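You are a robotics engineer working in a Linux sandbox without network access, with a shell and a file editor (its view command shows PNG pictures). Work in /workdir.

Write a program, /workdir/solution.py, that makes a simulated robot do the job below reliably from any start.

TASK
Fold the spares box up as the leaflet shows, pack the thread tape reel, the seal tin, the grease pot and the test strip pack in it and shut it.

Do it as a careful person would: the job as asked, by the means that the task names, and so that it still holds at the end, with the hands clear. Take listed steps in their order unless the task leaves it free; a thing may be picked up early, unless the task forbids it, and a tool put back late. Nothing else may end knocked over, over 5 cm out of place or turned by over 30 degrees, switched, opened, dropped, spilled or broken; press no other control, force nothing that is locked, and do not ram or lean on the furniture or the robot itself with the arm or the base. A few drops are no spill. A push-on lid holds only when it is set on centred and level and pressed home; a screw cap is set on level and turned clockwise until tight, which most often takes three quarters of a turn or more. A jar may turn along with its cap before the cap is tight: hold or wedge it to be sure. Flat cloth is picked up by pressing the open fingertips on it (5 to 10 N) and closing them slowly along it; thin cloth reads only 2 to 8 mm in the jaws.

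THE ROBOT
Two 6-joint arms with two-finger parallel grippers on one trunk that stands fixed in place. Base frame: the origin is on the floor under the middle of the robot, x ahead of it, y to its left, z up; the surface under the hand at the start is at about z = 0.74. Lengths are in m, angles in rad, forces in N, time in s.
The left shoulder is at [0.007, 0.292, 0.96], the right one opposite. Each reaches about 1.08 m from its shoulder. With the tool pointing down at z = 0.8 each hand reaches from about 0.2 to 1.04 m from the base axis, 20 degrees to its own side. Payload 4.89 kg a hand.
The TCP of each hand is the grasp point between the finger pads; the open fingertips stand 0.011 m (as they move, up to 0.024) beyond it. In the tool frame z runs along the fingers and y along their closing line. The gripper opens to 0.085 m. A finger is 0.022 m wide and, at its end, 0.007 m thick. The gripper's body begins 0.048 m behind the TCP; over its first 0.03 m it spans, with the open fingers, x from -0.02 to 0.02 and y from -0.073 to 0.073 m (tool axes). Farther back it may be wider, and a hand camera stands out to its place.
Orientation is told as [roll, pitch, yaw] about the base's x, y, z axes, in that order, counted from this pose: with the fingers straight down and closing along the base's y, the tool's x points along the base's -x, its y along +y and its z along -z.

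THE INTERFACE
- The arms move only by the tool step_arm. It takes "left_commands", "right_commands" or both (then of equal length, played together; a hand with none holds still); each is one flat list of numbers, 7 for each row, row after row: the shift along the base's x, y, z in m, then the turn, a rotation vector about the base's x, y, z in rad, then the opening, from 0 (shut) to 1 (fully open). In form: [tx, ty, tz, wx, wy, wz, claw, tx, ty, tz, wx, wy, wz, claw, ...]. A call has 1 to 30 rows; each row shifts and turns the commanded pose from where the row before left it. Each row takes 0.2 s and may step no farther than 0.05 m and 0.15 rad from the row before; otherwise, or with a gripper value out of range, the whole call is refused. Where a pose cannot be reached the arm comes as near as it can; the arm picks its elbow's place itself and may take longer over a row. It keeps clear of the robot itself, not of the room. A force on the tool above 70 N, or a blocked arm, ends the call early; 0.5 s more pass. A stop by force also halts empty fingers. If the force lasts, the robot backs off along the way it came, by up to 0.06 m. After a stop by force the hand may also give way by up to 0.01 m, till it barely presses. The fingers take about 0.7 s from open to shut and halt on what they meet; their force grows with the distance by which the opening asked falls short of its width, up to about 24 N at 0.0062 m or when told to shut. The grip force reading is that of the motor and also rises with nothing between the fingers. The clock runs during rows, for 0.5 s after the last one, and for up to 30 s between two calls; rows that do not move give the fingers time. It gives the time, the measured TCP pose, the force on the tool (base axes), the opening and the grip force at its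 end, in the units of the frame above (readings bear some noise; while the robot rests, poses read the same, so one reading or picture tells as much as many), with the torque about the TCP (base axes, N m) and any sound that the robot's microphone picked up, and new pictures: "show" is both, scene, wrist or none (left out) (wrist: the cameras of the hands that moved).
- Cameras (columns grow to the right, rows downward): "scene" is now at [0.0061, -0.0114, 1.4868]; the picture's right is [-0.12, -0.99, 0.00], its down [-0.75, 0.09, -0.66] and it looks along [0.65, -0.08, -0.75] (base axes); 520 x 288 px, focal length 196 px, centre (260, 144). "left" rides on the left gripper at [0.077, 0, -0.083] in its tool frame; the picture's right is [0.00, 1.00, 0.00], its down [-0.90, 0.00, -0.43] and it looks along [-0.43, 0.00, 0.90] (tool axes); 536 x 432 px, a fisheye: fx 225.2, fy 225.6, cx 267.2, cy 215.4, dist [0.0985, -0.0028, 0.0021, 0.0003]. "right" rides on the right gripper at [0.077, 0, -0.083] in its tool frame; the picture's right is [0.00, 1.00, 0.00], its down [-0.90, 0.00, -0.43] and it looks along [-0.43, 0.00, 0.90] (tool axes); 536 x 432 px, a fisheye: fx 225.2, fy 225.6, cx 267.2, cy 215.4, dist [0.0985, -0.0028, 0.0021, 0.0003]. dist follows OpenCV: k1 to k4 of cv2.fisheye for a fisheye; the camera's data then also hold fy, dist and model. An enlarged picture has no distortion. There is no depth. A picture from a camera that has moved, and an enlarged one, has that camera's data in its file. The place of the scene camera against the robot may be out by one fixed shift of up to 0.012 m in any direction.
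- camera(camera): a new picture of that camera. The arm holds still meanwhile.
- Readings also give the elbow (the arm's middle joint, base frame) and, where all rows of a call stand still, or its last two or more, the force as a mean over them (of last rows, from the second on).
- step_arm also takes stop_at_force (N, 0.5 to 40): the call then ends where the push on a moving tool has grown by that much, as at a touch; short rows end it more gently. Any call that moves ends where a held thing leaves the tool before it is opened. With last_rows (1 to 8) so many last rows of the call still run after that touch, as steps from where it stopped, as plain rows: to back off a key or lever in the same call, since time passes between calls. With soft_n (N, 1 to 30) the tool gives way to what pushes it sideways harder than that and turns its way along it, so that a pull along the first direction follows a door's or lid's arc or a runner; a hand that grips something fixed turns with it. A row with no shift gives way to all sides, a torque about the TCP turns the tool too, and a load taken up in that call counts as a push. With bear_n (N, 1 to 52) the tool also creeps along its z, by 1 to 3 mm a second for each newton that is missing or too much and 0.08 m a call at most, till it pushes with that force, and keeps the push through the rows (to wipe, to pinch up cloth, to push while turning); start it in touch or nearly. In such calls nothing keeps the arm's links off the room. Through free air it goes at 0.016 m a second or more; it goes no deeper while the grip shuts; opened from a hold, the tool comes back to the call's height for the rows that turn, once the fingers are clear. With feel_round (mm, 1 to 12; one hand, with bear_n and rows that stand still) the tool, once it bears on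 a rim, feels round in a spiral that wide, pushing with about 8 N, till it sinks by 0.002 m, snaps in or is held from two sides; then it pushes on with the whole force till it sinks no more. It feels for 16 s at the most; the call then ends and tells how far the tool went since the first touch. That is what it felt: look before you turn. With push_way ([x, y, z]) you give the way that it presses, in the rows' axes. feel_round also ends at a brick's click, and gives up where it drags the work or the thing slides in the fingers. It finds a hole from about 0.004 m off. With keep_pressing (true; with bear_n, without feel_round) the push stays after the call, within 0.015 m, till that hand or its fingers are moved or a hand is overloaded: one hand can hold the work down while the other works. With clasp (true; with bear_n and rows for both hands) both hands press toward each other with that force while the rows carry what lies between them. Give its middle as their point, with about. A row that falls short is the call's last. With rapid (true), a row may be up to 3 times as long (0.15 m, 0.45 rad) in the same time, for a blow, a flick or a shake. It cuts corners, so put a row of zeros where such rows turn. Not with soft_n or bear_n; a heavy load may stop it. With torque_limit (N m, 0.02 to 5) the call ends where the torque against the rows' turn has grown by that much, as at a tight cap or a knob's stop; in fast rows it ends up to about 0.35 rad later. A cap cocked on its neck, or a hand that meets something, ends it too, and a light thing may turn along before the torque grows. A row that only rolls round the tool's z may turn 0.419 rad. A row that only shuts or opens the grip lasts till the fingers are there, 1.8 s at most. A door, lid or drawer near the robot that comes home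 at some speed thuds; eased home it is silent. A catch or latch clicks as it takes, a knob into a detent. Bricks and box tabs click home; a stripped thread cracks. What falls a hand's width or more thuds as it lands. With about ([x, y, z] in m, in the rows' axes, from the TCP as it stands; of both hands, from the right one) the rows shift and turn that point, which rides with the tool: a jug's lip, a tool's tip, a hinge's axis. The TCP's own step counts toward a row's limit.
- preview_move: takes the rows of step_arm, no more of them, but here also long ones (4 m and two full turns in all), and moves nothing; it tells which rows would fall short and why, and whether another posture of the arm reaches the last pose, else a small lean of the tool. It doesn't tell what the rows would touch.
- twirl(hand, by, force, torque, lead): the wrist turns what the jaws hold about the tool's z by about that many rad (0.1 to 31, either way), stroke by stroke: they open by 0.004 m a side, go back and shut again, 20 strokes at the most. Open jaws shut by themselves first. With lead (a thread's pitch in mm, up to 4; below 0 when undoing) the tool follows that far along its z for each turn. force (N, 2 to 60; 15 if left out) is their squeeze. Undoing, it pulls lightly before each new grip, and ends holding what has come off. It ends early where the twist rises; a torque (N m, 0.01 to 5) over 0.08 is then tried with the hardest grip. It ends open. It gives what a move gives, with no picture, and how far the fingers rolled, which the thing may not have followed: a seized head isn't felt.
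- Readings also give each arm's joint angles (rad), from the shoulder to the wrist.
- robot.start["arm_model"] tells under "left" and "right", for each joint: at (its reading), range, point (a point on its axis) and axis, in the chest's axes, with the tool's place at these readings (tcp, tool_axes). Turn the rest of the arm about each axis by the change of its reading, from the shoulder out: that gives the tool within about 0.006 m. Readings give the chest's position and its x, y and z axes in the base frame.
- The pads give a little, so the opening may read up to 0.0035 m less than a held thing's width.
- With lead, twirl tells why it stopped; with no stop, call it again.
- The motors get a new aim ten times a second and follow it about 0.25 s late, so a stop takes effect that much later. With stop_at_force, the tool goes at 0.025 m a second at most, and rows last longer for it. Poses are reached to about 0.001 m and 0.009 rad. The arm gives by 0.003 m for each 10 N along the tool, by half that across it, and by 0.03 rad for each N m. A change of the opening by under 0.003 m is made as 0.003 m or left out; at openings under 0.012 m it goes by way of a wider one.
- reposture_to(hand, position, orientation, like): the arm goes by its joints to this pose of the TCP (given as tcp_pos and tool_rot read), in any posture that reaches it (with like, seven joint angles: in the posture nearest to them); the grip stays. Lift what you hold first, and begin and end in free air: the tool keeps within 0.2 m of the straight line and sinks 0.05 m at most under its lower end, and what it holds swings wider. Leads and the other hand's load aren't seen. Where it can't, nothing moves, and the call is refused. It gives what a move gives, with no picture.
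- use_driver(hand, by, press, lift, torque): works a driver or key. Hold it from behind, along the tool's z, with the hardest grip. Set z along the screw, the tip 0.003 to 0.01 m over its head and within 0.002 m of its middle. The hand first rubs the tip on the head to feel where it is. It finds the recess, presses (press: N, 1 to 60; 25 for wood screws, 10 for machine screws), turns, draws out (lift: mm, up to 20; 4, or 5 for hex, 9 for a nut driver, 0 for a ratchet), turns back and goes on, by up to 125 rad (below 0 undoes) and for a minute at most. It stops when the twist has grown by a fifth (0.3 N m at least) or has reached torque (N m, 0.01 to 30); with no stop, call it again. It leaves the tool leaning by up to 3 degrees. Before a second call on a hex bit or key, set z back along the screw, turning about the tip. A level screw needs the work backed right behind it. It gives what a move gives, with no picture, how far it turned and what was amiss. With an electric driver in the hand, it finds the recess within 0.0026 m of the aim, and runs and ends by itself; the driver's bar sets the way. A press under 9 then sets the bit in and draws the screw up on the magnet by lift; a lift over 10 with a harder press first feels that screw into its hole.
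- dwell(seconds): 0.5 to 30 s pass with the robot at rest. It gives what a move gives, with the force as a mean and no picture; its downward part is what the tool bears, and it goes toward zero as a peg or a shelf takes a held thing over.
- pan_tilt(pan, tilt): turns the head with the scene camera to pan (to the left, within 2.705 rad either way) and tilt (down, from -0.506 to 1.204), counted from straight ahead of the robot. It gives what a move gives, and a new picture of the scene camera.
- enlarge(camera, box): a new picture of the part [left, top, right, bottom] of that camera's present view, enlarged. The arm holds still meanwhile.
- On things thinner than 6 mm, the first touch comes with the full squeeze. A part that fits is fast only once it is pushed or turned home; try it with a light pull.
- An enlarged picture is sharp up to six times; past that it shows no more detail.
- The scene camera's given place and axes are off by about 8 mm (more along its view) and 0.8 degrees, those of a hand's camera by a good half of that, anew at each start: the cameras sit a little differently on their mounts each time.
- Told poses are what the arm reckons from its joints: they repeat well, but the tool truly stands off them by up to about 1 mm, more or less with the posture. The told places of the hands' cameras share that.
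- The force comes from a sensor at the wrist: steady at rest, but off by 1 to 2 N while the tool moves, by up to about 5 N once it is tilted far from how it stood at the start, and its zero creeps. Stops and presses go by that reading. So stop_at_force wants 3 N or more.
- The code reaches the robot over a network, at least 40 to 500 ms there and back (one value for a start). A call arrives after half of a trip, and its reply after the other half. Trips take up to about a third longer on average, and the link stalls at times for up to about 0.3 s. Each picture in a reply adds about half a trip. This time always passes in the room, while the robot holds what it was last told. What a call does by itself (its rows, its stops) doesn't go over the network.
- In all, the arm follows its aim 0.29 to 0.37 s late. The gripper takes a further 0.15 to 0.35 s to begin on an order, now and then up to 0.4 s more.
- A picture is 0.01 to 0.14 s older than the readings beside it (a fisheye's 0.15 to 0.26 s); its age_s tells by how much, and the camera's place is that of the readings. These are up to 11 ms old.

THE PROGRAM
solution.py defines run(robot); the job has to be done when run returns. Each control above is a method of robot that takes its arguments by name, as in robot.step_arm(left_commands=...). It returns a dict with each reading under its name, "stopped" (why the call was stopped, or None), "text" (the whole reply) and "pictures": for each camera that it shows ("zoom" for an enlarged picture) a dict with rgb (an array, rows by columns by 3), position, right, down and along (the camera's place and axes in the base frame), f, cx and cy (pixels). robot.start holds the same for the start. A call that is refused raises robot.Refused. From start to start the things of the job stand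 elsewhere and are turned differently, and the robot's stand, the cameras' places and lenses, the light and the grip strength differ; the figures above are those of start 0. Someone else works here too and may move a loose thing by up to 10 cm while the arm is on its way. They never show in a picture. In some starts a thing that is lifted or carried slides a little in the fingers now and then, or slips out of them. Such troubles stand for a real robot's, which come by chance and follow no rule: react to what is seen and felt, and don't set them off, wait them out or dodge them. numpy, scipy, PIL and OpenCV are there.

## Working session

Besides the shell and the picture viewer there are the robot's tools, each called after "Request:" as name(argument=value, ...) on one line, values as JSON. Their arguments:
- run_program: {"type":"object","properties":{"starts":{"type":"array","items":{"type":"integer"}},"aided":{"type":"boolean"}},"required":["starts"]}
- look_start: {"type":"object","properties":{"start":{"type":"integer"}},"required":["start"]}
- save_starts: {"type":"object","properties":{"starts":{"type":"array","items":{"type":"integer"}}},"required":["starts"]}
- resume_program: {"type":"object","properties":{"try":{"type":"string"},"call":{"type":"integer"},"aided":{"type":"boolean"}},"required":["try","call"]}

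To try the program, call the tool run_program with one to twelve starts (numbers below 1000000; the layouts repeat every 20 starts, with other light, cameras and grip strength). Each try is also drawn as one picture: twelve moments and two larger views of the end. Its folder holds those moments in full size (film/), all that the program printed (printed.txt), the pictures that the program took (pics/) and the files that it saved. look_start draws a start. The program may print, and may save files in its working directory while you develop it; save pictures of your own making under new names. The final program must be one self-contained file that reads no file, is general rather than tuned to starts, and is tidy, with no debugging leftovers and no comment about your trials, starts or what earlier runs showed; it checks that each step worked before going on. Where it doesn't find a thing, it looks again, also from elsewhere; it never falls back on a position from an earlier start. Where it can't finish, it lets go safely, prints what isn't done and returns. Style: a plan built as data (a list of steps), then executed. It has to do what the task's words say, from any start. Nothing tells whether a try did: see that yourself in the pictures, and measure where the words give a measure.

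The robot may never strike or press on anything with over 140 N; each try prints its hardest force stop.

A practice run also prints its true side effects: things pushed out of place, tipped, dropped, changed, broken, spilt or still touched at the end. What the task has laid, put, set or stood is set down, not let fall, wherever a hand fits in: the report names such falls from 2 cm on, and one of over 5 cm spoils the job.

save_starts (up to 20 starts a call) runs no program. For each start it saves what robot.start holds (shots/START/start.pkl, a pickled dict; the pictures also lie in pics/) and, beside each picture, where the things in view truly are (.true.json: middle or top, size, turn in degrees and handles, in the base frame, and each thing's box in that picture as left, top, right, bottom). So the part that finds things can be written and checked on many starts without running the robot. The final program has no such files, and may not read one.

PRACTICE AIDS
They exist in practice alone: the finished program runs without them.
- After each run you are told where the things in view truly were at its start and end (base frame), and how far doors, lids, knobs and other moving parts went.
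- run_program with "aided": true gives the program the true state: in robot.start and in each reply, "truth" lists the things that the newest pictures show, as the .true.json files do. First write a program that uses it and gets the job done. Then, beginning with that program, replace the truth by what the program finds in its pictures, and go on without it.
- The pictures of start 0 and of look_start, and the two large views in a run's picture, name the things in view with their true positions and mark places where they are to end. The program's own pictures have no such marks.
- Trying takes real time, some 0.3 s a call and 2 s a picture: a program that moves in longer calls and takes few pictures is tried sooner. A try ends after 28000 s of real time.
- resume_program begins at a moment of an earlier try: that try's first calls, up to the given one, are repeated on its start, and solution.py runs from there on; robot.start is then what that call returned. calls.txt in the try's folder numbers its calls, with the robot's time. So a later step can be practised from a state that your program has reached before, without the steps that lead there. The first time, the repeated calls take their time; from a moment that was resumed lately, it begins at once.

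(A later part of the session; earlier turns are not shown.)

```bash
cd /workdir && cat mk.sh && cat xlib.py && cat p1.py
```

```text
#!/bin/sh
cat xlib.py "$@" > solution.py; python3 -m py_compile solution.py
import numpy as np, cv2, re
from scipy.spatial.transform import Rotation as Rot
from PIL import Image
R0=np.diag([-1.,1.,-1.])
rad=np.radians
def rz(a): return Rot.from_rotvec([0,0,rad(a)]).as_matrix()
def rx(a): return Rot.from_rotvec([rad(a),0,0]).as_matrix()
def ry(a): return Rot.from_rotvec([0,rad(a),0]).as_matrix()
TIP=0.024
SHORT={'left side':'LS','right side':'RS','left front ear':'LFE','right front ear':'RFE','left back ear':'LBE','right back ear':'RBE','front wall':'FW','wall top':'WT','inner wall':'IW','back wall':'BW','lid':'LID','left lid wing':'LW','right lid wing':'RW','lid flap':'FL'}
class X:
    """experiment rig: poses are given for the shut fingertip centre, in the box frame, mm"""
    def __init__(s,robot):
        s.rb=robot; s.r=robot.start; s.p={}; s.R={}; s.g={}
        for h in ('left','right'): s.sync(h); s.g[h]=min(1,s.r[h+'_opening']/0.085) if s.r[h+'_opening']>0.004 else 0
        s.o=np.array([0.6,0,0.74]); s.B=np.eye(3); s.things={}
    def sync(s,h):
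        s.p[h],s.R[h]=s.meas(h)
    def meas(s,h):
        return np.array(s.r[h+'_tcp_pos']),Rot.from_euler('xyz',s.r[h+'_tool_rot']).as_matrix()@R0
    def frame(s,x,y,yaw): s.o=np.array([x,y,0.74]); s.B=rz(yaw); s.yaw=yaw
    def true_frame(s):
        T={t['name']:t for t in s.r['truth']}
        b=T['spares box']; s.frame(b['centre'][0],b['centre'][1],b['yaw'])
    def W(s,p,R,g=0):
        Rw=s.B@R@R0
        return s.o+s.B@np.array(p,float)/1000-Rw[:,2]*TIP,Rw,g
    def tip(s,h,cmd=False):
        p,R=(s.p[h],s.R[h]) if cmd else s.meas(h)
        return s.B.T@(p+R[:,2]*TIP-s.o)*1000
    def ori(s,h): return s.B.T@s.R[h]@R0
    def go(s,left=None,right=None,v=200,w=40,hold=0,**kw):
        P={h:[s.W(*q) for q in path] for h,path in (('left',left),('right',right)) if path}
        n=max(len(q) for q in P.values()); HH=('left','right'); rows={h:[] for h in HH}
        cur={h:(s.p[h],s.R[h],s.g[h]) for h in HH}
        for i in range(n):
            tg={h:P[h][min(i,len(P[h])-1)] if h in P else cur[h] for h in HH}
            rv={h:Rot.from_matrix(tg[h][1]@cur[h][1].T).as_rotvec() for h in HH}
            k=max(1,*[int(np.ceil(max(np.linalg.norm(tg[h][0]-cur[h][0])/(v*0.0002),np.linalg.norm(rv[h])/(rad(w)*0.2))-1e-6)) for h in P])
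            for h in HH:
                p0,Ra,g0=cur[h]; t0=p0+Ra[:,2]*TIP; t1=tg[h][0]+tg[h][1][:,2]*TIP
                for j in range(1,k+1):
                    Rj=Rot.from_rotvec(rv[h]*j/k).as_matrix()@Ra
                    rows[h].append((t0+(t1-t0)*j/k-Rj[:,2]*TIP,Rj,tg[h][2]))
            cur=tg
        for h in HH: rows[h]+=[cur[h]]*hold
        a=0; send=list(P)
        while a<len(rows['left']):
            cmd={}
            for h in send:
                cmd[h+'_commands']=o=[]
                for p,R,g in rows[h][a:a+30]:
                    d=p-s.p[h]; r=Rot.from_matrix(R@s.R[h].T).as_rotvec(); r*=min(1,.149/(np.linalg.norm(r)+1e-9)); d*=min(1,.0499/(np.linalg.norm(d)+1e-9))
                    o+=[float(x) for x in (*d,*r,g)]; s.p[h],s.R[h],s.g[h]=s.p[h]+d,Rot.from_rotvec(r).as_matrix()@s.R[h],g
            s.r=s.rb.step_arm(**cmd,**kw); why=s.r['stopped']
            if not why: s.extra(); a+=30; continue
            for h in HH: s.sync(h)
            if 'held thing' not in why: s.extra(); break
            a+=int(re.search(r'stopped in row (\d+)',s.r['text'])[1])-1; send=HH; print('   (left tool)')
        if 'bear_n' in kw or 'soft_n' in kw:
            for h in P: s.sync(h)
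        return why
    def extra(s):
        for l in s.r['text'].split('\n'):
            if not l.startswith(('stops so','t:','left_','right_','chest','head','left joints','right joints')): print('   |',l[:200])
    def st(s,tag='',pic=None,hands=('left','right')):
        if pic:
            for c in pic.split(','):
                r=s.zoom() if c=='z' else s.rb.camera(camera=c)
                s.r['truth']=r.get('truth',[])+([] if c==pic.split(',')[0] else s.r['truth'])
        o=f"{tag} t{s.r['t']:.0f}"
        for h in hands:
            o+=f" {h[0].upper()}{np.round(s.tip(h),1).tolist()} F{np.round(s.B.T@s.r[h+'_contact_force'],1).tolist()}".replace(', ',',')
        T={t['name']:t for t in s.r.get('truth',[])}; s.things.update(T)
        for k,n in SHORT.items():
            t=T.get('spares box '+k)
            if t and abs(t['now'])>0.4: o+=f" {n}={t['now']:.0f}"
        if 'spares box' in T:
            b=T['spares box']; o+=f" box{np.round(s.B.T@(np.array(b['centre'])-s.o)*1000).astype(int).tolist()} {b['yaw']-s.yaw:.0f} tilt{b['tilt']}".replace(', ',',')
        print(o)
    def zoom(s,c=(0,30,20),half=0.25):
        cam=s.scene=getattr(s,'scene',None) or s.rb.start['pictures'].get('scene') or s.rb.camera(camera='scene')['pictures']['scene']
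        d=s.o+s.B@np.array(c)/1000-cam['position']; z=d@cam['along']
        u=cam['cx']+cam['f']*(d@cam['right'])/z; v=cam['cy']+cam['f']*(d@cam['down'])/z; a=cam['f']*half/z
        return s.rb.enlarge(camera='scene',box=[int(u-a),int(v-a*.55),int(u+a),int(v+a*.55)])
def lean(az,t): return Rot.from_rotvec(rad(t)*np.array([-np.sin(rad(az)),np.cos(rad(az)),0])).as_matrix()
c=lambda a:np.cos(rad(a)); s=lambda a:np.sin(rad(a)); Z=np.array([0,0,1.])
def F(x,h): return x.B.T@np.array(x.r[h+'_contact_force'])
def mk_at(H,az,spin,half=7):
    e=np.array([c(az),s(az),0]); H=np.array([*H,0])
    def at(d,z,t=0,extra=np.eye(3)):
        R=extra@lean(az,t); return (H+e*d+Z*z+R@e*half,R@rz(spin),0)
    return at,e
def pry(x,h,H,az,w,spin,push=10,top=42):
    at,e=mk_at(H,az,spin); go=lambda p,**k:x.go(**{h:p},**k)
    go([at(w+8,70),at(w+8,8)],hold=2); f0=F(x,h)
    go([at(w+8,-2.5)],v=25,hold=1); z0=x.tip(h)[2]; fz=(F(x,h)-f0)[2]
    r=w-push*0.65; log=[]
    for k in range(3):
        go([at(w+8,z0)]*(k==0)+[at(r,z0)],v=30,hold=1); f=(F(x,h)-f0)@e; edge=(x.tip(h)-at(0,0)[0])@e; log.append((round(float(r),1),round(float(f),1),round(float(x.tip(h)[2]-z0),1)))
        if edge-r>push*0.38: break
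        r=edge-push*0.6
    go([at(r*c(a)+2*s(a),z0+1.8+r*s(a)-2*c(a)) for a in np.arange(7,top+1,7)],v=30,hold=2)
    x.st(f'pry z0={z0:.1f} fz={fz:.1f} {log} edge={edge:.1f} f={(F(x,h)-f0)@e:.1f}',hands=())
    return at,r,z0,edge
def fold(x,h,H,az,w,spin,end,ease=np.eye(3),push=10):
    at,r,z0,edge=pry(x,h,H,az,w,spin,push); go=lambda p,**k:x.go(**{h:p},**k)
    back=[at(w+5,r*s(35)),at(w+5,z0+1.5,8)]
    k=w*0.23
    up=[at(w-6,z0+1.5,8)]*2+[at((w-5)*c(a)+1.5*s(a),1.5+w*s(a)-k,8) for a in (20,30,40,50,60,70,80)]
    over=[at((w-k)*c(a)+1.5*s(a),1.5+(w-k)*s(a)-1.5*c(a),8,ease) for a in np.linspace(90,end,6)]
    go(back+up+over,v=60); x.st('over','z',(h,))
    go(over[::-2]+[at(w*.6,w*.75,8,ease),at(w*.6,70,8)],v=120); x.st('rel',None,())
def ear_path(sx,sy,side,spin,end,r=40,z=9,ease=np.eye(3)):
    up=np.array([sx*c(side),0,s(side)]); inw=np.array([-sx*s(side),0,c(side)]); al=np.array([0,sy,0.])
    H=np.array([sx*81.5,sy*68,1.5])+up*6; R=ease@rz(spin)
    def at(a,dz=0):
        d=al*c(a)+inw*s(a); n=al*s(a)-inw*c(a)
        p=H+d*r+n*(1.5+11*abs(n@R[:,0])+12*abs(n@R[:,1])); p[2]=z+dz; return (p,R,0)
    p0=at(0)[0]+[sx*22,0,0]; b=0.62*(end-13)-22
    return [(p0+[0,0,65],R,0),(p0,R,0)],[at(a) for a in np.linspace(0,end,10)],[at(a) for a in np.linspace(end,b,5)[1:]]+[at(b,65)]
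def short(o): return (57.0-np.sqrt(57.15**2-(o/2-5.1)**2))*13/13.8
def jaw(d,z,o):
    # inner finger's inner face at d outside the front crease, tips at z, opening o
    return ((0,-71.5-d-o/2,z-short(o)),np.eye(3),o/85)
def jaws(O,I):
    O=np.array(O,float); I=np.array(I,float); o=np.linalg.norm(I-O); t=np.degrees(np.arctan2(I[1]-O[1],O[0]-I[0])); R=lean(-90,t); m=(O+I)/2
    return (np.array([0,-71.5-m[0],m[1]])-R@Z*short(o),R,o/85)
def chain(fw,curl,rho):
    u=lambda a:np.array([c(a),s(a)])
    return np.array([0,1.5])+47*u(fw)+6.8*u(fw+curl*.55)+rho*u(fw+curl)+1.5*u(fw+curl-90)
def J(O,t,o): return jaws(O,(O[0]-o*c(t),O[1]+o*s(t)))
def hook(fw,curl,zo,deep):
    # outer fingertip on the wall at height zo, free edge on the inner pad, deep mm behind the tip
    u=lambda a:np.array([c(a),s(a)])
    E=np.array([0,1.5])+47*u(fw)+6.8*u(fw+curl*.75)+45*u(fw+curl); O=np.array([1.5/s(fw)+(zo-1.5)*c(fw)/s(fw),zo]); d=E-O; L=np.hypot(*d)
    t=180-np.degrees(np.arctan2(d[1],d[0])+np.arcsin(deep/L))
    return J(O,t,np.sqrt(L*L-deep*deep))
def pry2(x,h,H,az,w,spin,bite=8,top=36):
    at,e=mk_at(H,az,spin,11); go=lambda p,**k:x.go(**{h:p},**k)
    out=x.W(*at(w,0))[0]-[0,.29 if h=='left' else -.29,0]; out[2]=0; k=.33*(x.B@e)@out/np.linalg.norm(out)
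    go([at(w+8,70),at(w+8,8)],hold=1); f0=F(x,h)
    go([at(w+8,-2.2)],v=25,hold=1); z0=x.tip(h)[2]-.3
    edge=w; log=[]; path=[at(w+7,z0),at(w,z0)]
    for i in range(4):
        r=edge-bite; z=z0-k*bite*(1 if k>0 else .5)
        go(path+[at(r,z,2)],v=30,hold=2); path=[]; f=F(x,h)-f0; edge=(x.tip(h)-at(0,0)[0])@e
        log.append(f'r{r:.1f} e{edge:.1f} f{f@e:.1f} fz{f[2]:.1f} dz{x.tip(h)[2]-z0:.1f} tilt{np.degrees(-(x.B.T@x.meas(h)[1][:,2])@e):.1f}')
        if f@e>14.5: break
    go([at(r,z+1,2),at(r,z+3,2)],v=10)
    go([at(r*c(a)+1.5*s(a),z+1.5+r*s(a),2) for a in np.linspace(0,top,9)[1:]],v=25,hold=1)
    f=(F(x,h)-f0)@e; x.st(f'pry z0={z0:.1f} {log} f={f:.1f}',hands=())
    kk=w*.2
    go([at(w+3,r*s(top)),at(w+5,z0+2),at(w-3,z0+2)]+[at((w-3)*c(a)+1.5*s(a),1.5+w*s(a)-kk) for a in (20,30,40,50,60)],v=60); x.st('second',None,(h,))
    return at,(F(x,h)-f0)@e>1.5,edge
def arc(at,r,angles,R=np.eye(3)): return [at(r*c(a)+1.5*s(a),1.5+r*s(a)-1.5*c(a),0,R) for a in angles]
```

```bash
cd /workdir && for f in e_sides.py e_roll1.py e_roll2.py e4.py e7.py e8.py; do echo "=== $f"; cat $f; done
```

```text
=== e_sides.py
def run(robot):
    x=X(robot); x.true_frame(); h='left'; go=lambda p,**k:x.go(left=p,**k)
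    RH=lean(-90,32)@rz(90); LH=lean(90,32)@rz(-90)
    x.go(left=[((-148,18,120),rz(0),0)],right=[((0,-150,150),RH,0)])
    x.go(right=[((0,-25,20),RH,0)])
    x.go(right=[((-5,-25,-10),RH,0)],v=30)
    for sx in (-1,1):
        at,ok,edge=pry2(x,h,(sx*81.5,18),90-90*sx,47,0)
        go(arc(at,34,np.linspace(90,152,6),lean(90,6)),v=70,hold=24)
        x.st('over',None,(h,)); go(arc(at,34,np.linspace(152,60,5))+[at(25,75)],v=100)
    for sx in (1,-1):
        a,b,d=ear_path(sx,1,85,0,145,r=36,ease=lean(90,8))
        x.go(left=a); x.go(left=b,v=70,hold=18); x.st('ear',None,()); x.go(left=d,v=100)
    x.go(left=[((0,60,75),LH,0),((0,25,20),LH,0)]); x.go(left=[((-5,25,-10),LH,0)],v=30); x.st('hold','z')
    x.go(right=[((0,-25,20),RH,0),((0,-70,75),RH,0),((0,-110,80),lean(-90,8)@rz(90),0)])
    for sx in (1,-1):
        a,b,d=ear_path(sx,-1,85,90,140,ease=lean(-90,8))
        x.go(right=a); x.go(right=b,v=70,hold=18); x.st('ear',None,()); x.go(right=d,v=100)
    x.st('rel','z',())
=== e_roll1.py
def run(robot):
    x=X(robot); x.frame(0.627,0.0,0); h='right'; go=lambda p,**k:x.go(right=p,**k); H=(h,)
    LH=lean(90,32)@rz(-90); x.p['left'],x.R['left'],_=x.W((-5,26,-10),LH)
    g=lambda:f"o{x.r['right_opening']*1000:.0f}/{x.g[h]*85:.0f} g{x.r['right_grip_force']:.0f}"
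    x.go(left=[((0,25,20),LH,0),((0,-89,20),LH,0)],right=[((0,-185,80),rz(90),0)]); x.go(left=[((-5,-89,-10),LH,0)],v=30)
    at,ok,edge=pry2(x,h,(0,-122),-90,47.5,90)
    go(arc(at,36,np.linspace(90,138,5),lean(-90,12)),v=70,hold=12); x.st('over',None,H)
    go(arc(at,36,np.linspace(138,55,5),lean(-90,8))+[at(35,75)],v=100)
    x.go(left=[((0,-89,20),LH,0),((0,20,20),LH,0)]); x.go(left=[((-5,20,-10),LH,0)],v=30); x.st('hold','z',())
    x.true_frame()
    at,e=mk_at((0,-71.5),-90,90,11)
    go([at(85,70),at(85,6)]); go([at(62,-.3),at(48,-0.6)],v=40,hold=1); x.st('corner',None,H)
    go([at(48*c(a)+2*s(a),1.8+48*s(a)-2*c(a)) for a in (10,20,30,40)],v=30)
    go([at(20,32),at(4,32)],v=40); x.st('up',None,H)
    go([at(30,27),at(70,30,10)],v=80); at,e=mk_at((0,-71.5),-90,0); go([at(85,50,50)])
    go([J((65,22),55,50)],hold=3); x.st('out '+g(),'z',H); x.true_frame()
    go([J((30,25),55,50)],v=60)
    for O,I in (((5,33),(-24,72)),((3,31),(-29,61)),((1,30),(-31,52)),((0,27),(-30,42)),((0,24),(-25,32)),((0,22),(-19,25)),((0,19),(-13,20)),((0,17),(-8,17))):
        if go([jaws(O,I)],v=30,w=25,hold=2): return
        x.st(str(I)+g(),'z' if I[1] in(52,32,20,17) else None,H)
        if F(x,h)[2]>40: return
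    go([jaw(-16,19,25)],hold=3); go([jaw(-16,80,25)]); x.st('end','z')
=== e_roll2.py
def run(robot):
    x=X(robot); x.frame(0.6275,0.002,0); h='right'; H=(h,)
    go=lambda P,**k:x.go(right=[(np.array(p)+[-30,0,0],R@lean(180,8),g) for p,R,g in P],**k)
    LH=lean(90,32)@rz(-90); x.p['left'],x.R['left'],_=x.W((-5,18,-10),LH)
    g=lambda:f"o{x.r['right_opening']*1000:.0f}/{x.g[h]*85:.0f} g{x.r['right_grip_force']:.0f}"
    go([J((65,22),55,50),J((30,25),55,50)],v=60)
    go([jaws(O,I) for O,I in (((5,33),(-24,72)),((3,31),(-29,61)),((1,30),(-31,52)),((0,27),(-30,42)))],v=30,w=20); x.st('half'+g(),None,H)
    go([jaws(O,I) for O,I in (((0,24),(-25,32)),((0,22),(-19,25)),((0,19),(-13,20)),((1,15),(-7,15)))],v=15,w=20,hold=3); x.st('in'+g(),'z',H)
    LP=lean(0,10)@rz(-179)
    x.go(left=[((0,25,30),LH,0),((40,30,85),LH,0),((70,0,85),LP,0),((55,-67,70),LP,0)]); x.st('above','z')
    for z in (50,45,40,36):
        x.go(left=[((55,-67,z),LP,0)],v=25,hold=1); x.st(str(z))
    go([jaw(-16,15,25)],hold=3); x.go(left=[((55,-67,80),LP,0)]); x.st('open',None,H); go([jaw(-16,80,25)]); x.st('end','z')
=== e4.py
def run(robot):
    x=X(robot); x.frame(0.630,0.001,-0.8); h='left'; H=(h,); go=lambda p,**k:x.go(left=p,**k)
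    RH=lean(-90,28)@rz(90)
    x.go(left=[((60,100,110),rz(-90),0),((-130,200,110),rz(0),0)],right=[((-20,-70,110),rz(45),0),((0,60,110),RH,0)],w=42)
    x.go(right=[((0,157,90),RH,0),((0,157,20),RH,0)]); x.go(right=[((-4,154,-10),RH,0)],v=30); x.st('hold','z')
    for sx in (-1,1):
        at,ok,edge=pry2(x,h,(sx*77.3,200),90-90*sx,35.7,0)
        go(arc(at,26,np.linspace(90,168,6),lean(90,6)),v=60,hold=20)
        x.st('over','z',(h,)); go(arc(at,26,np.linspace(168,60,6))+[at(25,70)],v=100)
    go([((60,290,80),rz(-90),0)])
    at,ok,edge=pry2(x,h,(0,252),90,38,-90)
    go(arc(at,27,np.linspace(90,188,7)),v=60,hold=24)
    x.st('over','z',(h,)); go(arc(at,27,np.linspace(188,60,7))+[at(25,70)],v=100); x.st('rel','left',())
    x.go(right=[((0,157,90),RH,0),((0,5,90),RH,0),((0,5,20),RH,0)]); x.go(right=[((-4,3,-6),RH,0)],v=30); x.st('hold','z')
    x.true_frame(); at,e=mk_at((0,71.5),90,-90,11)
    go([at(195,40),at(195,6)]); go([at(190,-.6),at(177,-0.9)],v=40,hold=1); x.st('corner',None,H)
    go([at(177*c(a)+2*s(a),177*s(a)) for a in (4,10,20,30)],v=60); x.st('30','z',H)
    go([at(185,70),at(190,8,25),at(150,8,25)]); x.st('under',None,H)
    go([at(150*c(a),150*s(a),25) for a in (15,30,45,60,75,90,98)],v=100,hold=10); x.st('up','z',H)
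    go([at(150*c(a),150*s(a),25) for a in (75,60,45,35)]+[at(190,100,25)],v=150); x.st('rel','z',H)
=== e7.py
def run(robot):
    x=X(robot); x.frame(0.630,0.001,-0.8); h='left'; H=(h,); go=lambda p,**k:x.go(left=p,**k)
    RH=lean(-90,28)@rz(90); x.p['right'],x.R['right'],_=x.W((-4,154,-10),RH)
    at,e=mk_at((0,252),90,-90,11)
    go(arc(at,27,np.linspace(90,114,3)),v=60,hold=24)
    x.st('over',None,(h,)); go(arc(at,27,np.linspace(114,40,6))+[at(40,70)],v=100)
    x.go(right=[((0,157,90),RH,0),((0,5,90),RH,0),((0,5,20),RH,0)]); x.go(right=[((-4,3,-6),RH,0)],v=30); x.st('hold','z',()); x.true_frame()
    go([at(-100,80)])
    for sx,end in ((1,160),(-1,160)):
        if not end:
            R=lean(90,8)@rz(-90); P=[(np.array([-81.5+38*s(a),68+38*c(a),20]),R,0) for a in np.linspace(128,-5,8)]
            go([(P[0][0]+Z*60,R,0),P[0]]); go(P,v=70,hold=20); x.st('unfold','z',()); go(P[::-1]+[(P[0][0]+Z*60,R,0)],v=70); x.st('back','z',()); continue
        a,b,d=ear_path(sx,1,89,-90,end,r=36,z=16,ease=lean(90,8))
        x.go(left=[(b[1][0]+Z*60,*b[1][1:]),b[1]]); x.go(left=b[2:],v=70,hold=18); x.go(left=d,v=100)
    def wing(a,g,up=0):
        R=rx(a)@lean(90,25)@ry(3)@rz(-90)
        return (np.array([0,71.5,1.5])+rx(a)@[-76,115,15]+R@Z*up,R,g)
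    go([wing(0,.35,60)]); go([wing(0,.35)],v=100); go([wing(0,0)],hold=3)
    go([wing(a,0) for a in range(5,56,5)],w=30,hold=5)
    go([wing(a,0) for a in range(50,24,-5)],w=30); go([wing(25,.35)],hold=2); go([wing(25,.35,70)])
    at,e=mk_at((0,71.5),90,-90,11)
    go([at(200,150,30),at(200,35,30),at(155,38,35)])
    go([at(r*c(a),r*s(a),35) for r,a in ((150,25),(148,40),(145,55),(130,68),(110,80),(90,86),(75,90))],v=120,hold=15)
    go([at(r*c(a),r*s(a),35) for r,a in ((110,75),(145,55),(160,35))],v=150)
    RS=lean(-90,25)@rz(90)
    x.go(right=[((0,0,30),RH,0),((0,-20,90),RH,0),((0,-110,90),RS,.6)]); x.st('free','z',()); x.true_frame()
    close(x)
def close(x):
    go=lambda p,**k:x.go(left=p,**k); fr,e=mk_at((0,0),-90,90,11); op=lambda q:(q[0],q[1],.6)
    x.go(right=[op(fr(90,40,25)),op(fr(73,40,25))])
    at,e=mk_at((0,71),90,-90,11)
    go([at(r*c(a),r*s(a),35) for r,a in ((148,40),(145,55),(130,68),(110,80),(90,86),(75,91))],v=80)
    def lid(a):
        rho=26+a*.35
        return at(rho*c(90+a)+1.5*s(90+a),48.5+rho*s(90+a)-1.5*c(90+a),35-a*.08)
    go([lid(a) for a in (10,20,30,40,50,60,71)],v=40,hold=1); x.st('lid','z')
    x.go(right=[op(fr(92,45,20)),op(fr(92,60,0))],v=60); x.st('up',None)
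    x.go(right=[op(fr(76,56,0))],v=30); x.st('t1','z')
    x.go(right=[op(fr(68,53,0)),op(fr(59,57,10))],v=30); x.st('t2','z')
    go([lid(a) for a in (76,82)],v=30,hold=1); x.st('in','z')
    x.go(right=[op(fr(80,60,15)),op(fr(80,42,25)),op(fr(74,40,25))],v=60); x.st('out')
    go([lid(88),lid(94)],v=30,hold=20); x.st('held','z'); go([at(-55,110,28)],v=20); x.st('off','z',())
    x.go(right=[op(fr(120,100,25))],hold=40); x.st('later','z',())
=== e8.py
def run(robot):
    x=X(robot); x.true_frame(); T={t['name']:t for t in x.r['truth']}
    tray=np.mean([T[k]['centre'][:2] for k in ('grease pot','seal tin','test strip pack','thread tape reel')],0)
    mid=(x.o+x.B@[0,.059,0])[:2]; yaw=x.yaw
    gx=np.clip(.62,mid[0]-.06,mid[0]+.04); goal=np.array([gx,tray[1]+np.sqrt(.46**2-(gx-tray[0])**2)])
    x.frame(0,0,0); RL=lean(150,15); RR=lean(-135,12)
    def at(m,a,z): return dict(left=((*(m*1000+rz(a)[:2,:2]@[0,141]),z),RL,0),right=((*(m*1000+rz(a)[:2,:2]@[0,-154]),z),RR,0))
    def go(P,**k): return x.go(left=[p['left'] for p in P],right=[p['right'] for p in P],**k)
    go([at(mid,yaw,230),at(mid,yaw,90)],show='both',hold=1); go([at(mid,yaw,12)]); go([at(mid,yaw,-3)],v=30,hold=1); x.st('press')
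    go([at(goal,yaw,-3)],v=120); x.st('moved')
    go([at(goal,a,-3) for a in np.linspace(yaw,0,2+int(abs(yaw)/8))[1:]],v=120); x.st('turned')
    go([at(goal,0,30)]); x.frame(goal[0],goal[1]-.059,0); print('goal',np.round(x.o,3))
    x.go(left=[((90,200,150),rz(0),1)],right=[((90,-110,150),rz(0),1)],hold=2,show='wrist'); x.st('a',None,())
    x.go(left=[((0,170,130),lean(90,15)@rz(-110),0)],right=[((0,-70,130),lean(-90,15)@rz(110),0)],w=42,hold=2,show='wrist'); x.st('b',None,())
    x.zoom((0,59,0),0.28)
```

```bash
cd /workdir && cat tv.py t1.py t3.py last.sh mont.py; ls runs | tail -20; cat runs/038*/printed.txt | cut -c1-260 | tail -30
```

```text
import json,glob,time,pickle
from PIL import Image
exec(open('src/a_geom.py').read()+open('src/b_vision.py').read())
def load(p):
    p=p.replace('.png',''); c=json.load(open(p+'.json')); c['rgb']=np.array(Image.open(p+'.png').convert('RGB')); return c
def flat(x=0,y=0,yaw=0): return {**{n:0. for n in PANELS},'x':x,'y':y,'yaw':yaw}
POSE={'x':30,'y':30,'yaw':10}
def P(b): return f"{b['x']:.1f} {b['y']:.1f} {b['yaw']:.2f}"
def draw(v,box,sc=2):
    im=cv2.resize(v.rgb.astype(np.uint8),None,fx=sc,fy=sc,interpolation=cv2.INTER_CUBIC); o=Outline(v,box); off,tr=o.match(2)
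    for p,d,t in zip(o.pixels,off,tr): cv2.circle(im,tuple(np.round((p+.5)*sc-.5).astype(int).tolist()),1,(0,255,0) if t>.5 and abs(d)<1.2 else (255,0,0),-1)
    return im
exec(open('tv.py').read())
from collections import defaultdict
R=defaultdict(list)
for s,T in ((5,(697,0,-25)),(4,(626,57,20)),(19,(592,91,-32)),(16,(705,126,8))):
    fs=sorted(glob.glob(f'runs/039_start{s}/pics/*.png')); E={k:np.zeros(6) for k in('left','right','zoom')}
    fs=[f for f in fs if 'scene' not in f][-5:]; V=[View(load(f),E[f.split('_')[-1][:-4]]) for f in fs]
    b=search_box(V[-1],flat(),(T[0]+20,T[1]-10),(100,100),range(-45,45,5)); b,q=fit_box(V[-1:],b,POSE,(12,8,5)); t0=time.time()
    b,q=fit_box(V,b,POSE,(16,12,8,5,3,3,2),list(E.values())); print(s,T,P(b),round(q,2),round(time.time()-t0,2),{k:np.round(e,1).tolist() for k,e in E.items()})
    print('  ',[P(fit_box([v],b,POSE)[0]) for v in V])
    for v in V:
        o=Outline(v,b); off,tr=o.match(3); pts=np.concatenate([p[1] for p in o.parts])[o.keep]
        for n,p,d,t in zip(o.names,pts,off,tr):
            C=np.array(PANELS[n].outline); D=np.roll(C,-1,0); i=np.argmin(np.linalg.norm(C-p[:2],axis=1)+np.linalg.norm(D-p[:2],axis=1)-np.linalg.norm(C-D,axis=1))
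            if t>.8: R[n.replace('near ','').replace('far ',''),i,tuple(C[i].tolist())].append(d)
print('; '.join(f'{k[0]} {k[2]} {np.median(v):.1f}' for k,v in sorted(R.items()) if len(v)>30))
exec(open('tv.py').read())
for s in range(20):
    st=pickle.load(open(f'shots/{s}/start.pkl','rb')); d={}
    for f in glob.glob(f'shots/{s}/pics/*.true.json'):
        for t in json.load(open(f))['things']: d[t['name']]=t
    T=d['spares box']; v=View(st['pictures']['scene'],np.zeros(6))
    b=search_box(v,flat(),(640,30),(300,300),range(-180,180,5)); b,q=fit_box([v],b,POSE,(12,8,5)); e=np.array([b['x'],b['y']])-np.array(T['centre'][:2])*1000
    w=white_balance(v,b); o=f'{s} {np.round(w,2)} mat {find_mat(v,w)-e[0]:.0f}'
    hsv=cv2.cvtColor((v.rgb/w).astype(np.float32),cv2.COLOR_RGB2HSV)
    for n,it in ITEMS.items():
        g=find_item(v,w,it,(650,-250),(380,400),4)
        o+=' | '+(f"{np.round(g.point[:2]-e-np.array(d[n]['centre'][:2])*1000)} {g.misfit:.2f}" if g else 'None')
        if g and 'pack' in n: o+=f" y{(g.yaw-d[n]['yaw'])%180-90:.0f}"
    print(o)
#!/bin/sh
# montage of pictures of the newest run: last.sh cols scale [glob] [sed range]
R=$(ls -d runs/* | tail -1); python3 mont.py v/a.png $1 $2 $(ls $R/pics/*${3:-zoom}.png | sed -n "${4:-1,\$}p")
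import sys
from PIL import Image
# usage: mont.py out cols scale files...
out,cols,sc=sys.argv[1],int(sys.argv[2]),float(sys.argv[3])
ims=[Image.open(f).convert('RGB') for f in sys.argv[4:]]
ims=[i.resize((int(i.width*sc),int(i.height*sc)),Image.LANCZOS) for i in ims]
w=max(i.width for i in ims);h=max(i.height for i in ims)
M=Image.new('RGB',(w*cols,h*((len(ims)+cols-1)//cols)))
for k,i in enumerate(ims): M.paste(i,(w*(k%cols),h*(k//cols)))
M.save(out)
024_start9
025_start9
026_start9
027_start9
028_start9
029_start9
030_start9
031_start9
032_start9
033_start9
034_start9
035_start9
036_start9
037_start9
038_start9
039_start16
039_start19
039_start4
039_start5
040_start9
over t279 L[1.0,252.9,27.4] F[0.8,3.6,2.6] LS=89 RS=89 LBE=78 RBE=79 LW=94 RW=92 FL=110 box[-1,-1,2] 1 tilt0
hold t287 LS=89 RS=89 LBE=78 RBE=79 FW=89 WT=84 IW=95 LW=94 RW=92 FL=63 box[-1,-1,1] 1 tilt0
free t342 LS=89 RS=89 LBE=90 RBE=92 FW=89 WT=84 IW=95 BW=40 LW=93 RW=92 FL=63 box[-1,-2,1] -1 tilt0
lid t352 L[1.4,33.8,63.4] F[-1.9,6.1,9.1] R[-0.7,-83.8,35.5] F[0.6,-3.7,0.7] LS=89 RS=89 LBE=94 RBE=94 FW=90 WT=84 IW=95 BW=91 LID=70 LW=93 RW=92 FL=63 box[1,-3,1] 0 tilt0
up t354 L[1.7,32.3,62.5] F[0.6,-0.1,5.3] R[-1.2,-102.7,60.0] F[0.1,-0.8,-0.3] LS=89 RS=89 LBE=92 RBE=93 FW=89 WT=84 IW=96 BW=91 LID=73 LW=93 RW=92 FL=61 box[1,-4,1] 0 tilt0
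t1 t356 L[1.5,32.4,62.4] F[-0.1,1.2,5.6] R[-1.3,-87.3,56.0] F[0.5,-2.0,0.6] LS=89 RS=89 LBE=90 RBE=92 FW=89 WT=84 IW=96 BW=90 LID=73 LW=93 RW=92 FL=79 box[0,-4,1] 0 tilt0
t2 t358 L[1.2,32.7,63.8] F[-1.8,3.1,8.0] R[-0.7,-70.1,55.6] F[0.1,-3.1,-0.6] LS=89 RS=89 LBE=90 RBE=92 FW=89 WT=83 IW=96 BW=90 LID=71 LW=93 RW=92 FL=107 box[0,-3,1] 0 tilt0
in t360 L[1.9,29.6,61.0] F[-2.4,11.7,21.0] R[-1.0,-70.8,54.3] F[0.6,-5.0,-3.1] LS=89 RS=89 LBE=93 RBE=93 FW=89 WT=83 IW=96 BW=91 LID=75 LW=93 RW=92 FL=114 box[1,-5,1] 0 tilt0
out t363 L[1.7,26.3,54.5] F[0.1,4.1,8.0] R[-0.2,-87.0,40.0] F[-2.0,-10.3,11.6] LS=89 RS=89 LBE=93 RBE=93 FW=90 WT=83 IW=96 BW=90 LID=91 LW=93 RW=92 FL=90 box[1,-7,1] 0 tilt0
held t369 L[1.8,24.7,52.6] F[-5.7,12.4,30.2] R[-0.9,-85.7,36.7] F[0.1,-7.6,3.8] LS=90 RS=90 LBE=93 RBE=93 FW=90 WT=83 IW=96 BW=91 LID=92 LW=93 RW=92 FL=88 box[1,-5,1] 0 tilt0
off t374 LS=90 RS=90 LBE=90 RBE=90 FW=89 WT=83 IW=96 BW=87 LID=93 LW=93 RW=92 FL=86 box[0,-1,2] 0 tilt0
later t385 LS=90 RS=90 LBE=90 RBE=90 FW=89 WT=83 IW=96 BW=87 LID=93 LW=93 RW=92 FL=86 box[0,-1,2] 0 tilt0
```

```bash
cd /workdir && cat runs/029*/printed.txt | cut -c1-250 | tail -22; cat runs/030*/printed.txt | cut -c1-250 | head -12;  cat runs/032*/printed.txt | cut -c1-250 | head -20; cat runs/033*/printed.txt | cut -c1-250 | head -14
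```

```text
pry z0=-0.4 ['r39.0 e44.8 f16.3 fz0.2 dz0.8 tilt1.1'] f=14.3 t18 LS=33 box[2,-1,1] -1 tilt0
second t21 L[-119.0,17.0,33.5] F[-6.0,0.2,1.2] LS=54 box[2,-1,1] -1 tilt0
over t30 L[-64.1,17.5,23.1] F[-4.7,1.4,8.5] LS=142 LFE=-17 LBE=-17 box[3,-1,1] -1 tilt0
pry z0=-0.5 ['r39.0 e46.6 f18.2 fz0.3 dz0.4 tilt0.8'] f=15.0 t44 LS=83 RS=33 LFE=-4 LBE=-4 box[0,-1,1] 0 tilt0
second t48 L[119.0,18.0,33.4] F[5.1,1.5,0.6] LS=83 RS=56 LFE=-4 LBE=-4 box[0,-1,1] 0 tilt0
over t56 L[66.0,18.2,23.8] F[4.1,0.6,8.7] LS=83 RS=140 LFE=-4 RFE=-12 LBE=-4 RBE=-12 box[0,-1,1] 0 tilt0
ear t67 LS=83 RS=81 LFE=-4 LBE=-4 RBE=139 box[0,-1,1] 0 tilt0
ear t79 LS=83 RS=80 LFE=-4 LBE=136 RBE=79 box[0,-1,1] 0 tilt0
hold t88 L[-1.3,25.5,7.8] F[-2.6,2.5,43.9] R[-1.8,-25.4,8.2] F[-1.2,-2.4,40.9] LS=81 RS=80 LFE=-4 LBE=78 RBE=79 box[0,-1,1] 0 tilt0
ear t100 LS=81 RS=82 LFE=-4 RFE=134 LBE=78 RBE=79 box[0,-1,1] 0 tilt0
ear t112 LS=83 RS=81 LFE=134 RFE=76 LBE=78 RBE=79 box[0,-1,1] 0 tilt0
rel t115 LS=82 RS=81 LFE=76 RFE=76 LBE=78 RBE=79 box[0,-1,1] 0 tilt0
pry z0=-0.3 ['r39.5 e47.3 f21.6 fz2.6 dz0.9 tilt0.8'] f=17.4 t131 LS=82 RS=81 LFE=76 RFE=76 LBE=78 RBE=79 WT=15 IW=21 box[0,1,2] 0 tilt0
second t134 R[-0.1,-159.3,38.2] F[-3.4,-10.9,10.5] LS=82 RS=81 LFE=76 RFE=76 LBE=78 RBE=79 WT=10 IW=47 box[0,2,2] 0 tilt0
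over t139 R[-0.1,-106.8,25.1] F[0.1,-3.0,1.9] LS=82 RS=81 LFE=76 RFE=76 LBE=78 RBE=79 WT=11 IW=129 box[0,2,2] 0 tilt0
hold t147 LS=82 RS=81 LFE=76 RFE=76 LBE=78 RBE=79 WT=1 IW=72 box[0,1,1] 0 tilt0
corner t152 R[0.8,-136.7,0.3] F[0.8,-18.0,3.8] LS=82 RS=81 LFE=76 RFE=76 LBE=78 RBE=79 WT=3 IW=92 box[0,1,1] 0 tilt0
up t157 R[0.1,-86.6,32.0] F[0.7,-2.6,2.0] LS=77 RS=76 LFE=88 RFE=88 LBE=78 RBE=79 FW=86 WT=1 IW=72 box[0,1,1] 0 tilt0
out o50/50 g0 t164 R[-0.1,-119.6,40.6] F[-1.3,-0.4,2.3] LS=77 RS=76 LFE=76 RFE=76 LBE=78 RBE=79 FW=41 WT=1 IW=72 box[0,1,1] 0 tilt0
(-24, 72)o49/49 g2 t170 R[0.2,-60.4,50.8] F[-1.0,-3.6,0.9] LS=76 RS=75 LFE=87 RFE=86 LBE=78 RBE=79 FW=80 WT=2 IW=73 box[0,0,1] 0 tilt0
(-29, 61)o44/44 g1 t172 R[0.2,-57.0,45.8] F[-0.5,-1.4,5.3] LS=76 RS=76 LFE=90 RFE=91 LBE=78 RBE=79 FW=87 WT=2 IW=79 box[0,0,1] 0 tilt0
(-31, 52)o40/39 g4 t174 R[0.4,-54.9,44.5] F[-1.7,-0.9,9.5] LS=78 RS=78 LFE=92 RFE=94 LBE=78 RBE=79 FW=89 WT=2 IW=89 box[0,0,1] 0 tilt0
   (left tool)
(-30, 42)o34/34 g2 t178 R[1.3,-56.2,35.5] F[1.6,-1.9,6.1] LS=81 RS=81 LFE=90 RFE=90 LBE=78 RBE=79 FW=90 WT=6 IW=106 box[1,0,1] 0 tilt0
   (left tool)
halfo35/34 g4 t173 R[-28.7,-56.6,41.2] F[-1.6,-5.1,17.0] LS=81 RS=81 LFE=94 RFE=94 LBE=78 RBE=79 FW=91 WT=7 IW=96 box[1,0,1] 0 tilt0
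ino18/8 g24 t177 R[-30.0,-64.1,25.2] F[-4.3,7.7,20.1] LS=87 RS=87 LFE=90 RFE=90 LBE=78 RBE=79 FW=91 WT=54 IW=122 box[1,0,1] 0 tilt0
above t183 L[55.7,-66.6,68.0] F[0.3,0.5,1.0] R[-28.9,-68.1,17.6] F[-0.7,0.3,6.7] LS=88 RS=88 LFE=90 RFE=90 LBE=78 RBE=79 FW=90 WT=60 IW=120 box[1,0,2] 0 tilt0
50 t185 L[55.3,-66.7,53.7] F[-2.1,1.9,12.9] R[-28.8,-68.1,17.6] F[0.0,-0.7,6.1] LS=88 RS=88 LFE=90 RFE=90 LBE=78 RBE=79 FW=90 WT=60 IW=120 BW=-0 box[1,0,2] 0 tilt0
45 t187 L[55.5,-67.0,53.4] F[-4.6,2.8,21.7] R[-28.7,-68.2,17.6] F[0.9,-1.0,6.3] LS=88 RS=88 LFE=90 RFE=90 LBE=78 RBE=79 FW=90 WT=60 IW=119 BW=-1 box[1,0,2] 0 tilt0
40 t188 L[56.1,-67.4,53.5] F[-7.4,4.4,31.6] R[-28.4,-68.4,17.5] F[2.3,-1.4,4.9] LS=88 RS=88 LFE=90 RFE=90 LBE=78 RBE=79 FW=90 WT=61 IW=119 BW=-1 box[2,0,2] 0 tilt0
36 t190 L[56.4,-67.8,53.3] F[-9.5,5.5,37.7] R[-28.2,-68.6,17.6] F[3.5,-1.9,4.3] LS=88 RS=88 LFE=90 RFE=90 LBE=78 RBE=79 FW=90 WT=62 IW=118 BW=-1 box[2,0,2] 0 tilt1
   | heard: click, click
open t194 R[-29.9,-68.1,13.5] F[0.4,-0.5,0.0] LS=89 RS=89 LFE=90 RFE=90 LBE=78 RBE=79 FW=89 WT=84 IW=95 box[3,-1,2] -1 tilt0
end t195 L[55.7,-67.2,78.8] F[0.5,0.3,1.0] R[-29.7,-67.7,78.8] F[0.4,-0.4,-0.3] LS=89 RS=89 LFE=90 RFE=90 LBE=78 RBE=79 FW=89 WT=84 IW=95 box[3,-1,2] -1 tilt0
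hold t206 L[-130.3,200.1,110.5] F[0.6,0.5,0.8] R[-2.5,155.1,7.8] F[-2.2,0.5,32.5] LS=89 RS=89 LFE=90 RFE=90 LBE=78 RBE=79 FW=89 WT=84 IW=95 box[0,0,2] -0 tilt0
pry z0=-0.5 ['r27.7 e34.8 f20.3 fz5.1 dz0.7 tilt0.5'] f=20.0 t219 LS=89 RS=89 LFE=90 RFE=90 LBE=78 RBE=79 FW=89 WT=84 IW=95 LW=26 box[0,-1,2] -1 tilt0
second t222 L[-107.9,200.1,27.1] F[-9.2,0.6,5.3] LS=89 RS=89 LFE=90 RFE=90 LBE=78 RBE=79 FW=89 WT=84 IW=95 LW=53 box[0,-1,2] -1 tilt0
over t228 L[-62.0,200.2,10.1] F[0.1,-0.2,5.6] LS=89 RS=89 LFE=90 RFE=90 LBE=78 RBE=79 FW=89 WT=84 IW=95 LW=161 box[0,-1,2] -1 tilt0
pry z0=-0.1 ['r27.7 e35.5 f21.1 fz1.9 dz0.1 tilt0.5'] f=16.8 t243 LS=89 RS=89 LFE=90 RFE=90 LBE=78 RBE=79 FW=89 WT=84 IW=95 LW=94 RW=30 box[-2,-1,2] 1 tilt0
second t246 L[108.0,200.3,27.8] F[7.1,2.1,3.3] LS=89 RS=89 LFE=90 RFE=90 LBE=78 RBE=79 FW=89 WT=84 IW=95 LW=94 RW=55 box[-2,-1,2] 1 tilt0
over t253 L[63.4,200.3,10.8] F[0.9,2.2,5.1] LS=89 RS=89 LFE=90 RFE=90 LBE=78 RBE=79 FW=89 WT=84 IW=95 LW=94 RW=159 box[-2,-1,2] 1 tilt0
pry z0=-0.5 ['r30.0 e37.0 f17.5 fz-0.1 dz0.6 tilt0.9'] f=15.3 t270 LS=89 RS=89 LFE=90 RFE=90 LBE=78 RBE=79 FW=89 WT=84 IW=95 LW=94 RW=92 FL=32 box[-1,-1,2] 1 tilt0
second t273 L[0.3,284.0,27.6] F[-0.9,4.6,0.6] LS=89 RS=89 LFE=90 RFE=90 LBE=78 RBE=79 FW=89 WT=84 IW=95 LW=94 RW=92 FL=56 box[-1,-1,2] 1 tilt0
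over t281 L[1.3,237.1,5.7] F[-3.1,2.5,15.5] LS=89 RS=89 LFE=90 RFE=90 LBE=78 RBE=79 FW=89 WT=84 IW=95 LW=94 RW=92 FL=172 box[-1,-1,2] 1 tilt0
rel t285 LS=89 RS=89 LFE=90 LBE=78 RBE=79 FW=89 WT=84 IW=95 LW=94 RW=92 FL=102 box[-1,-1,2] 1 tilt0
hold t290 L[-0.1,289.1,70.0] F[0.5,0.3,0.3] R[-2.4,3.5,7.8] F[-1.7,0.5,30.8] LS=89 RS=89 LFE=90 LBE=78 RBE=79 FW=89 WT=84 IW=95 LW=94 RW=92 FL=102 box[-1,-1,1] 1 tilt0
corner t294 L[0.8,263.1,0.0] F[-1.6,10.3,2.8] LS=89 RS=89 LFE=90 LBE=78 RBE=79 FW=89 WT=84 IW=95 LW=94 RW=92 FL=102 box[0,0,1] 0 tilt0
30 t297 L[0.1,238.4,87.8] F[1.4,2.2,0.4] LS=89 RS=89 LFE=90 LBE=78 RBE=79 FW=89 WT=84 IW=95 BW=17 LID=16 LW=94 RW=92 FL=103 box[0,0,1] 0 tilt0
```

View /workdir/start0/pics/000_scene.png

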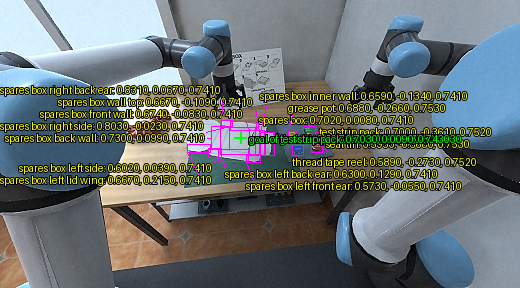

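```bash
cd /workdir && sed -i 's/mat {find_mat(v,w)-e\[0\]:.0f}/mat {(find_mat(v,w) or 0)-e[0]:.0f}/' t3.py && python3 t3.py; python3 mont.py v/a.png 3 1.2 $(for s in 9 3 7 12 15 17; do ls shots/$s/pics/*scene.png; done)
```

```text
0 [0.93 1.   1.07] mat 548 | [-5.  0.] 0.13 | [1. 1.] 0.26 y-4 | [-2.  1.] 0.04 | [-3.  0.] 0.20
1 [0.92 1.01 1.06] mat 569 | [-4.  4.] 0.08 | [-1.  5.] 0.43 y-11 | [-4.  6.] 0.07 | [-5.  5.] 0.07
2 [0.97 1.01 1.02] mat 618 | [-3.  3.] 0.15 | [-10.   5.] 0.22 y1 | [-1.  6.] 0.08 | [1. 8.] 0.10
3 [0.96 1.02 1.02] mat 667 | [5. 3.] 0.09 | [ 6. -1.] 0.39 y8 | [7. 1.] 0.07 | [3. 4.] 0.11
4 [1.   1.03 0.98] mat 618 | [-3.  3.] 0.06 | [  1. -17.] 0.34 y-11 | [-2.  1.] 0.09 | [-2.  2.] 0.36
5 [1.01 1.03 0.97] mat 717 | [4. 1.] 0.20 | [ 6. 11.] 0.39 y-5 | [ 7. -2.] 0.07 | [4. 2.] 0.15
6 [0.95 1.   1.05] mat 526 | [19. 13.] 0.05 | [17. 11.] 0.28 y-3 | [17.  9.] 0.07 | [15. 10.] 0.15
7 [0.98 1.01 1.01] mat 621 | [-1. -3.] 0.09 | [ 0. -3.] 0.39 y-1 | [ 1. -5.] 0.07 | [-1. -4.] 0.14
8 [0.97 1.02 1.01] mat 562 | [-5. -8.] 0.06 | [ -7. -17.] 0.39 y-2 | [-0. -8.] 0.03 | [-3. -8.] 0.13
9 [0.91 1.02 1.07] mat -20 | [ 3. -2.] 0.20 | [-9.  2.] 0.22 y-1 | [ 5. -4.] 0.11 | [-0. -2.] 0.10
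10 [0.97 1.01 1.01] mat 570 | [3. 3.] 0.10 | [-5. -1.] 0.33 y-7 | [5. 1.] 0.04 | [4. 1.] 0.10
11 [1.04 1.01 0.95] mat 668 | [-1. -3.] 0.09 | [-9.  9.] 0.28 y-29 | [ 6. -2.] 0.12 | [ 2. -1.] 0.06
12 [1.   1.01 0.99] mat 666 | [1. 2.] 0.09 | [-17.  10.] 0.31 y-36 | [4. 2.] 0.04 | [0. 4.] 0.11
13 [0.99 1.02 1.  ] mat 718 | [ 2. 12.] 0.17 | [16. -7.] 0.41 y65 | [ 6. 10.] 0.05 | [ 0. 14.] 0.15
14 [1.01 1.01 0.97] mat 517 | [-8.  8.] 0.11 | [-11.  14.] 0.25 y-1 | [-4.  9.] 0.12 | [-3.  8.] 0.16
15 [0.99 1.01 1.  ] mat 617 | [-6. -4.] 0.10 | None | [-4. -5.] 0.03 | [-5. -5.] 0.13
16 [0.97 1.02 1.01] mat 670 | [ 9. -7.] 0.25 | [ 26. -24.] 0.32 y64 | [10. -6.] 0.06 | [ 9. -2.] 0.15
17 [1.   1.01 0.99] mat 716 | [-0. -8.] 0.24 | [ 13. -27.] 0.37 y45 | [ 2. -5.] 0.06 | [ 2. -7.] 0.15
18 [0.96 1.02 1.02] mat 668 | [-5.  2.] 0.13 | [-8.  7.] 0.20 y9 | [-1.  4.] 0.11 | [-1.  5.] 0.06
19 [0.94 1.02 1.04] mat 613 | [-18.  20.] 0.13 | [-15.  23.] 0.37 y3 | [-14.  20.] 0.08 | [-11.  17.] 0.15
```

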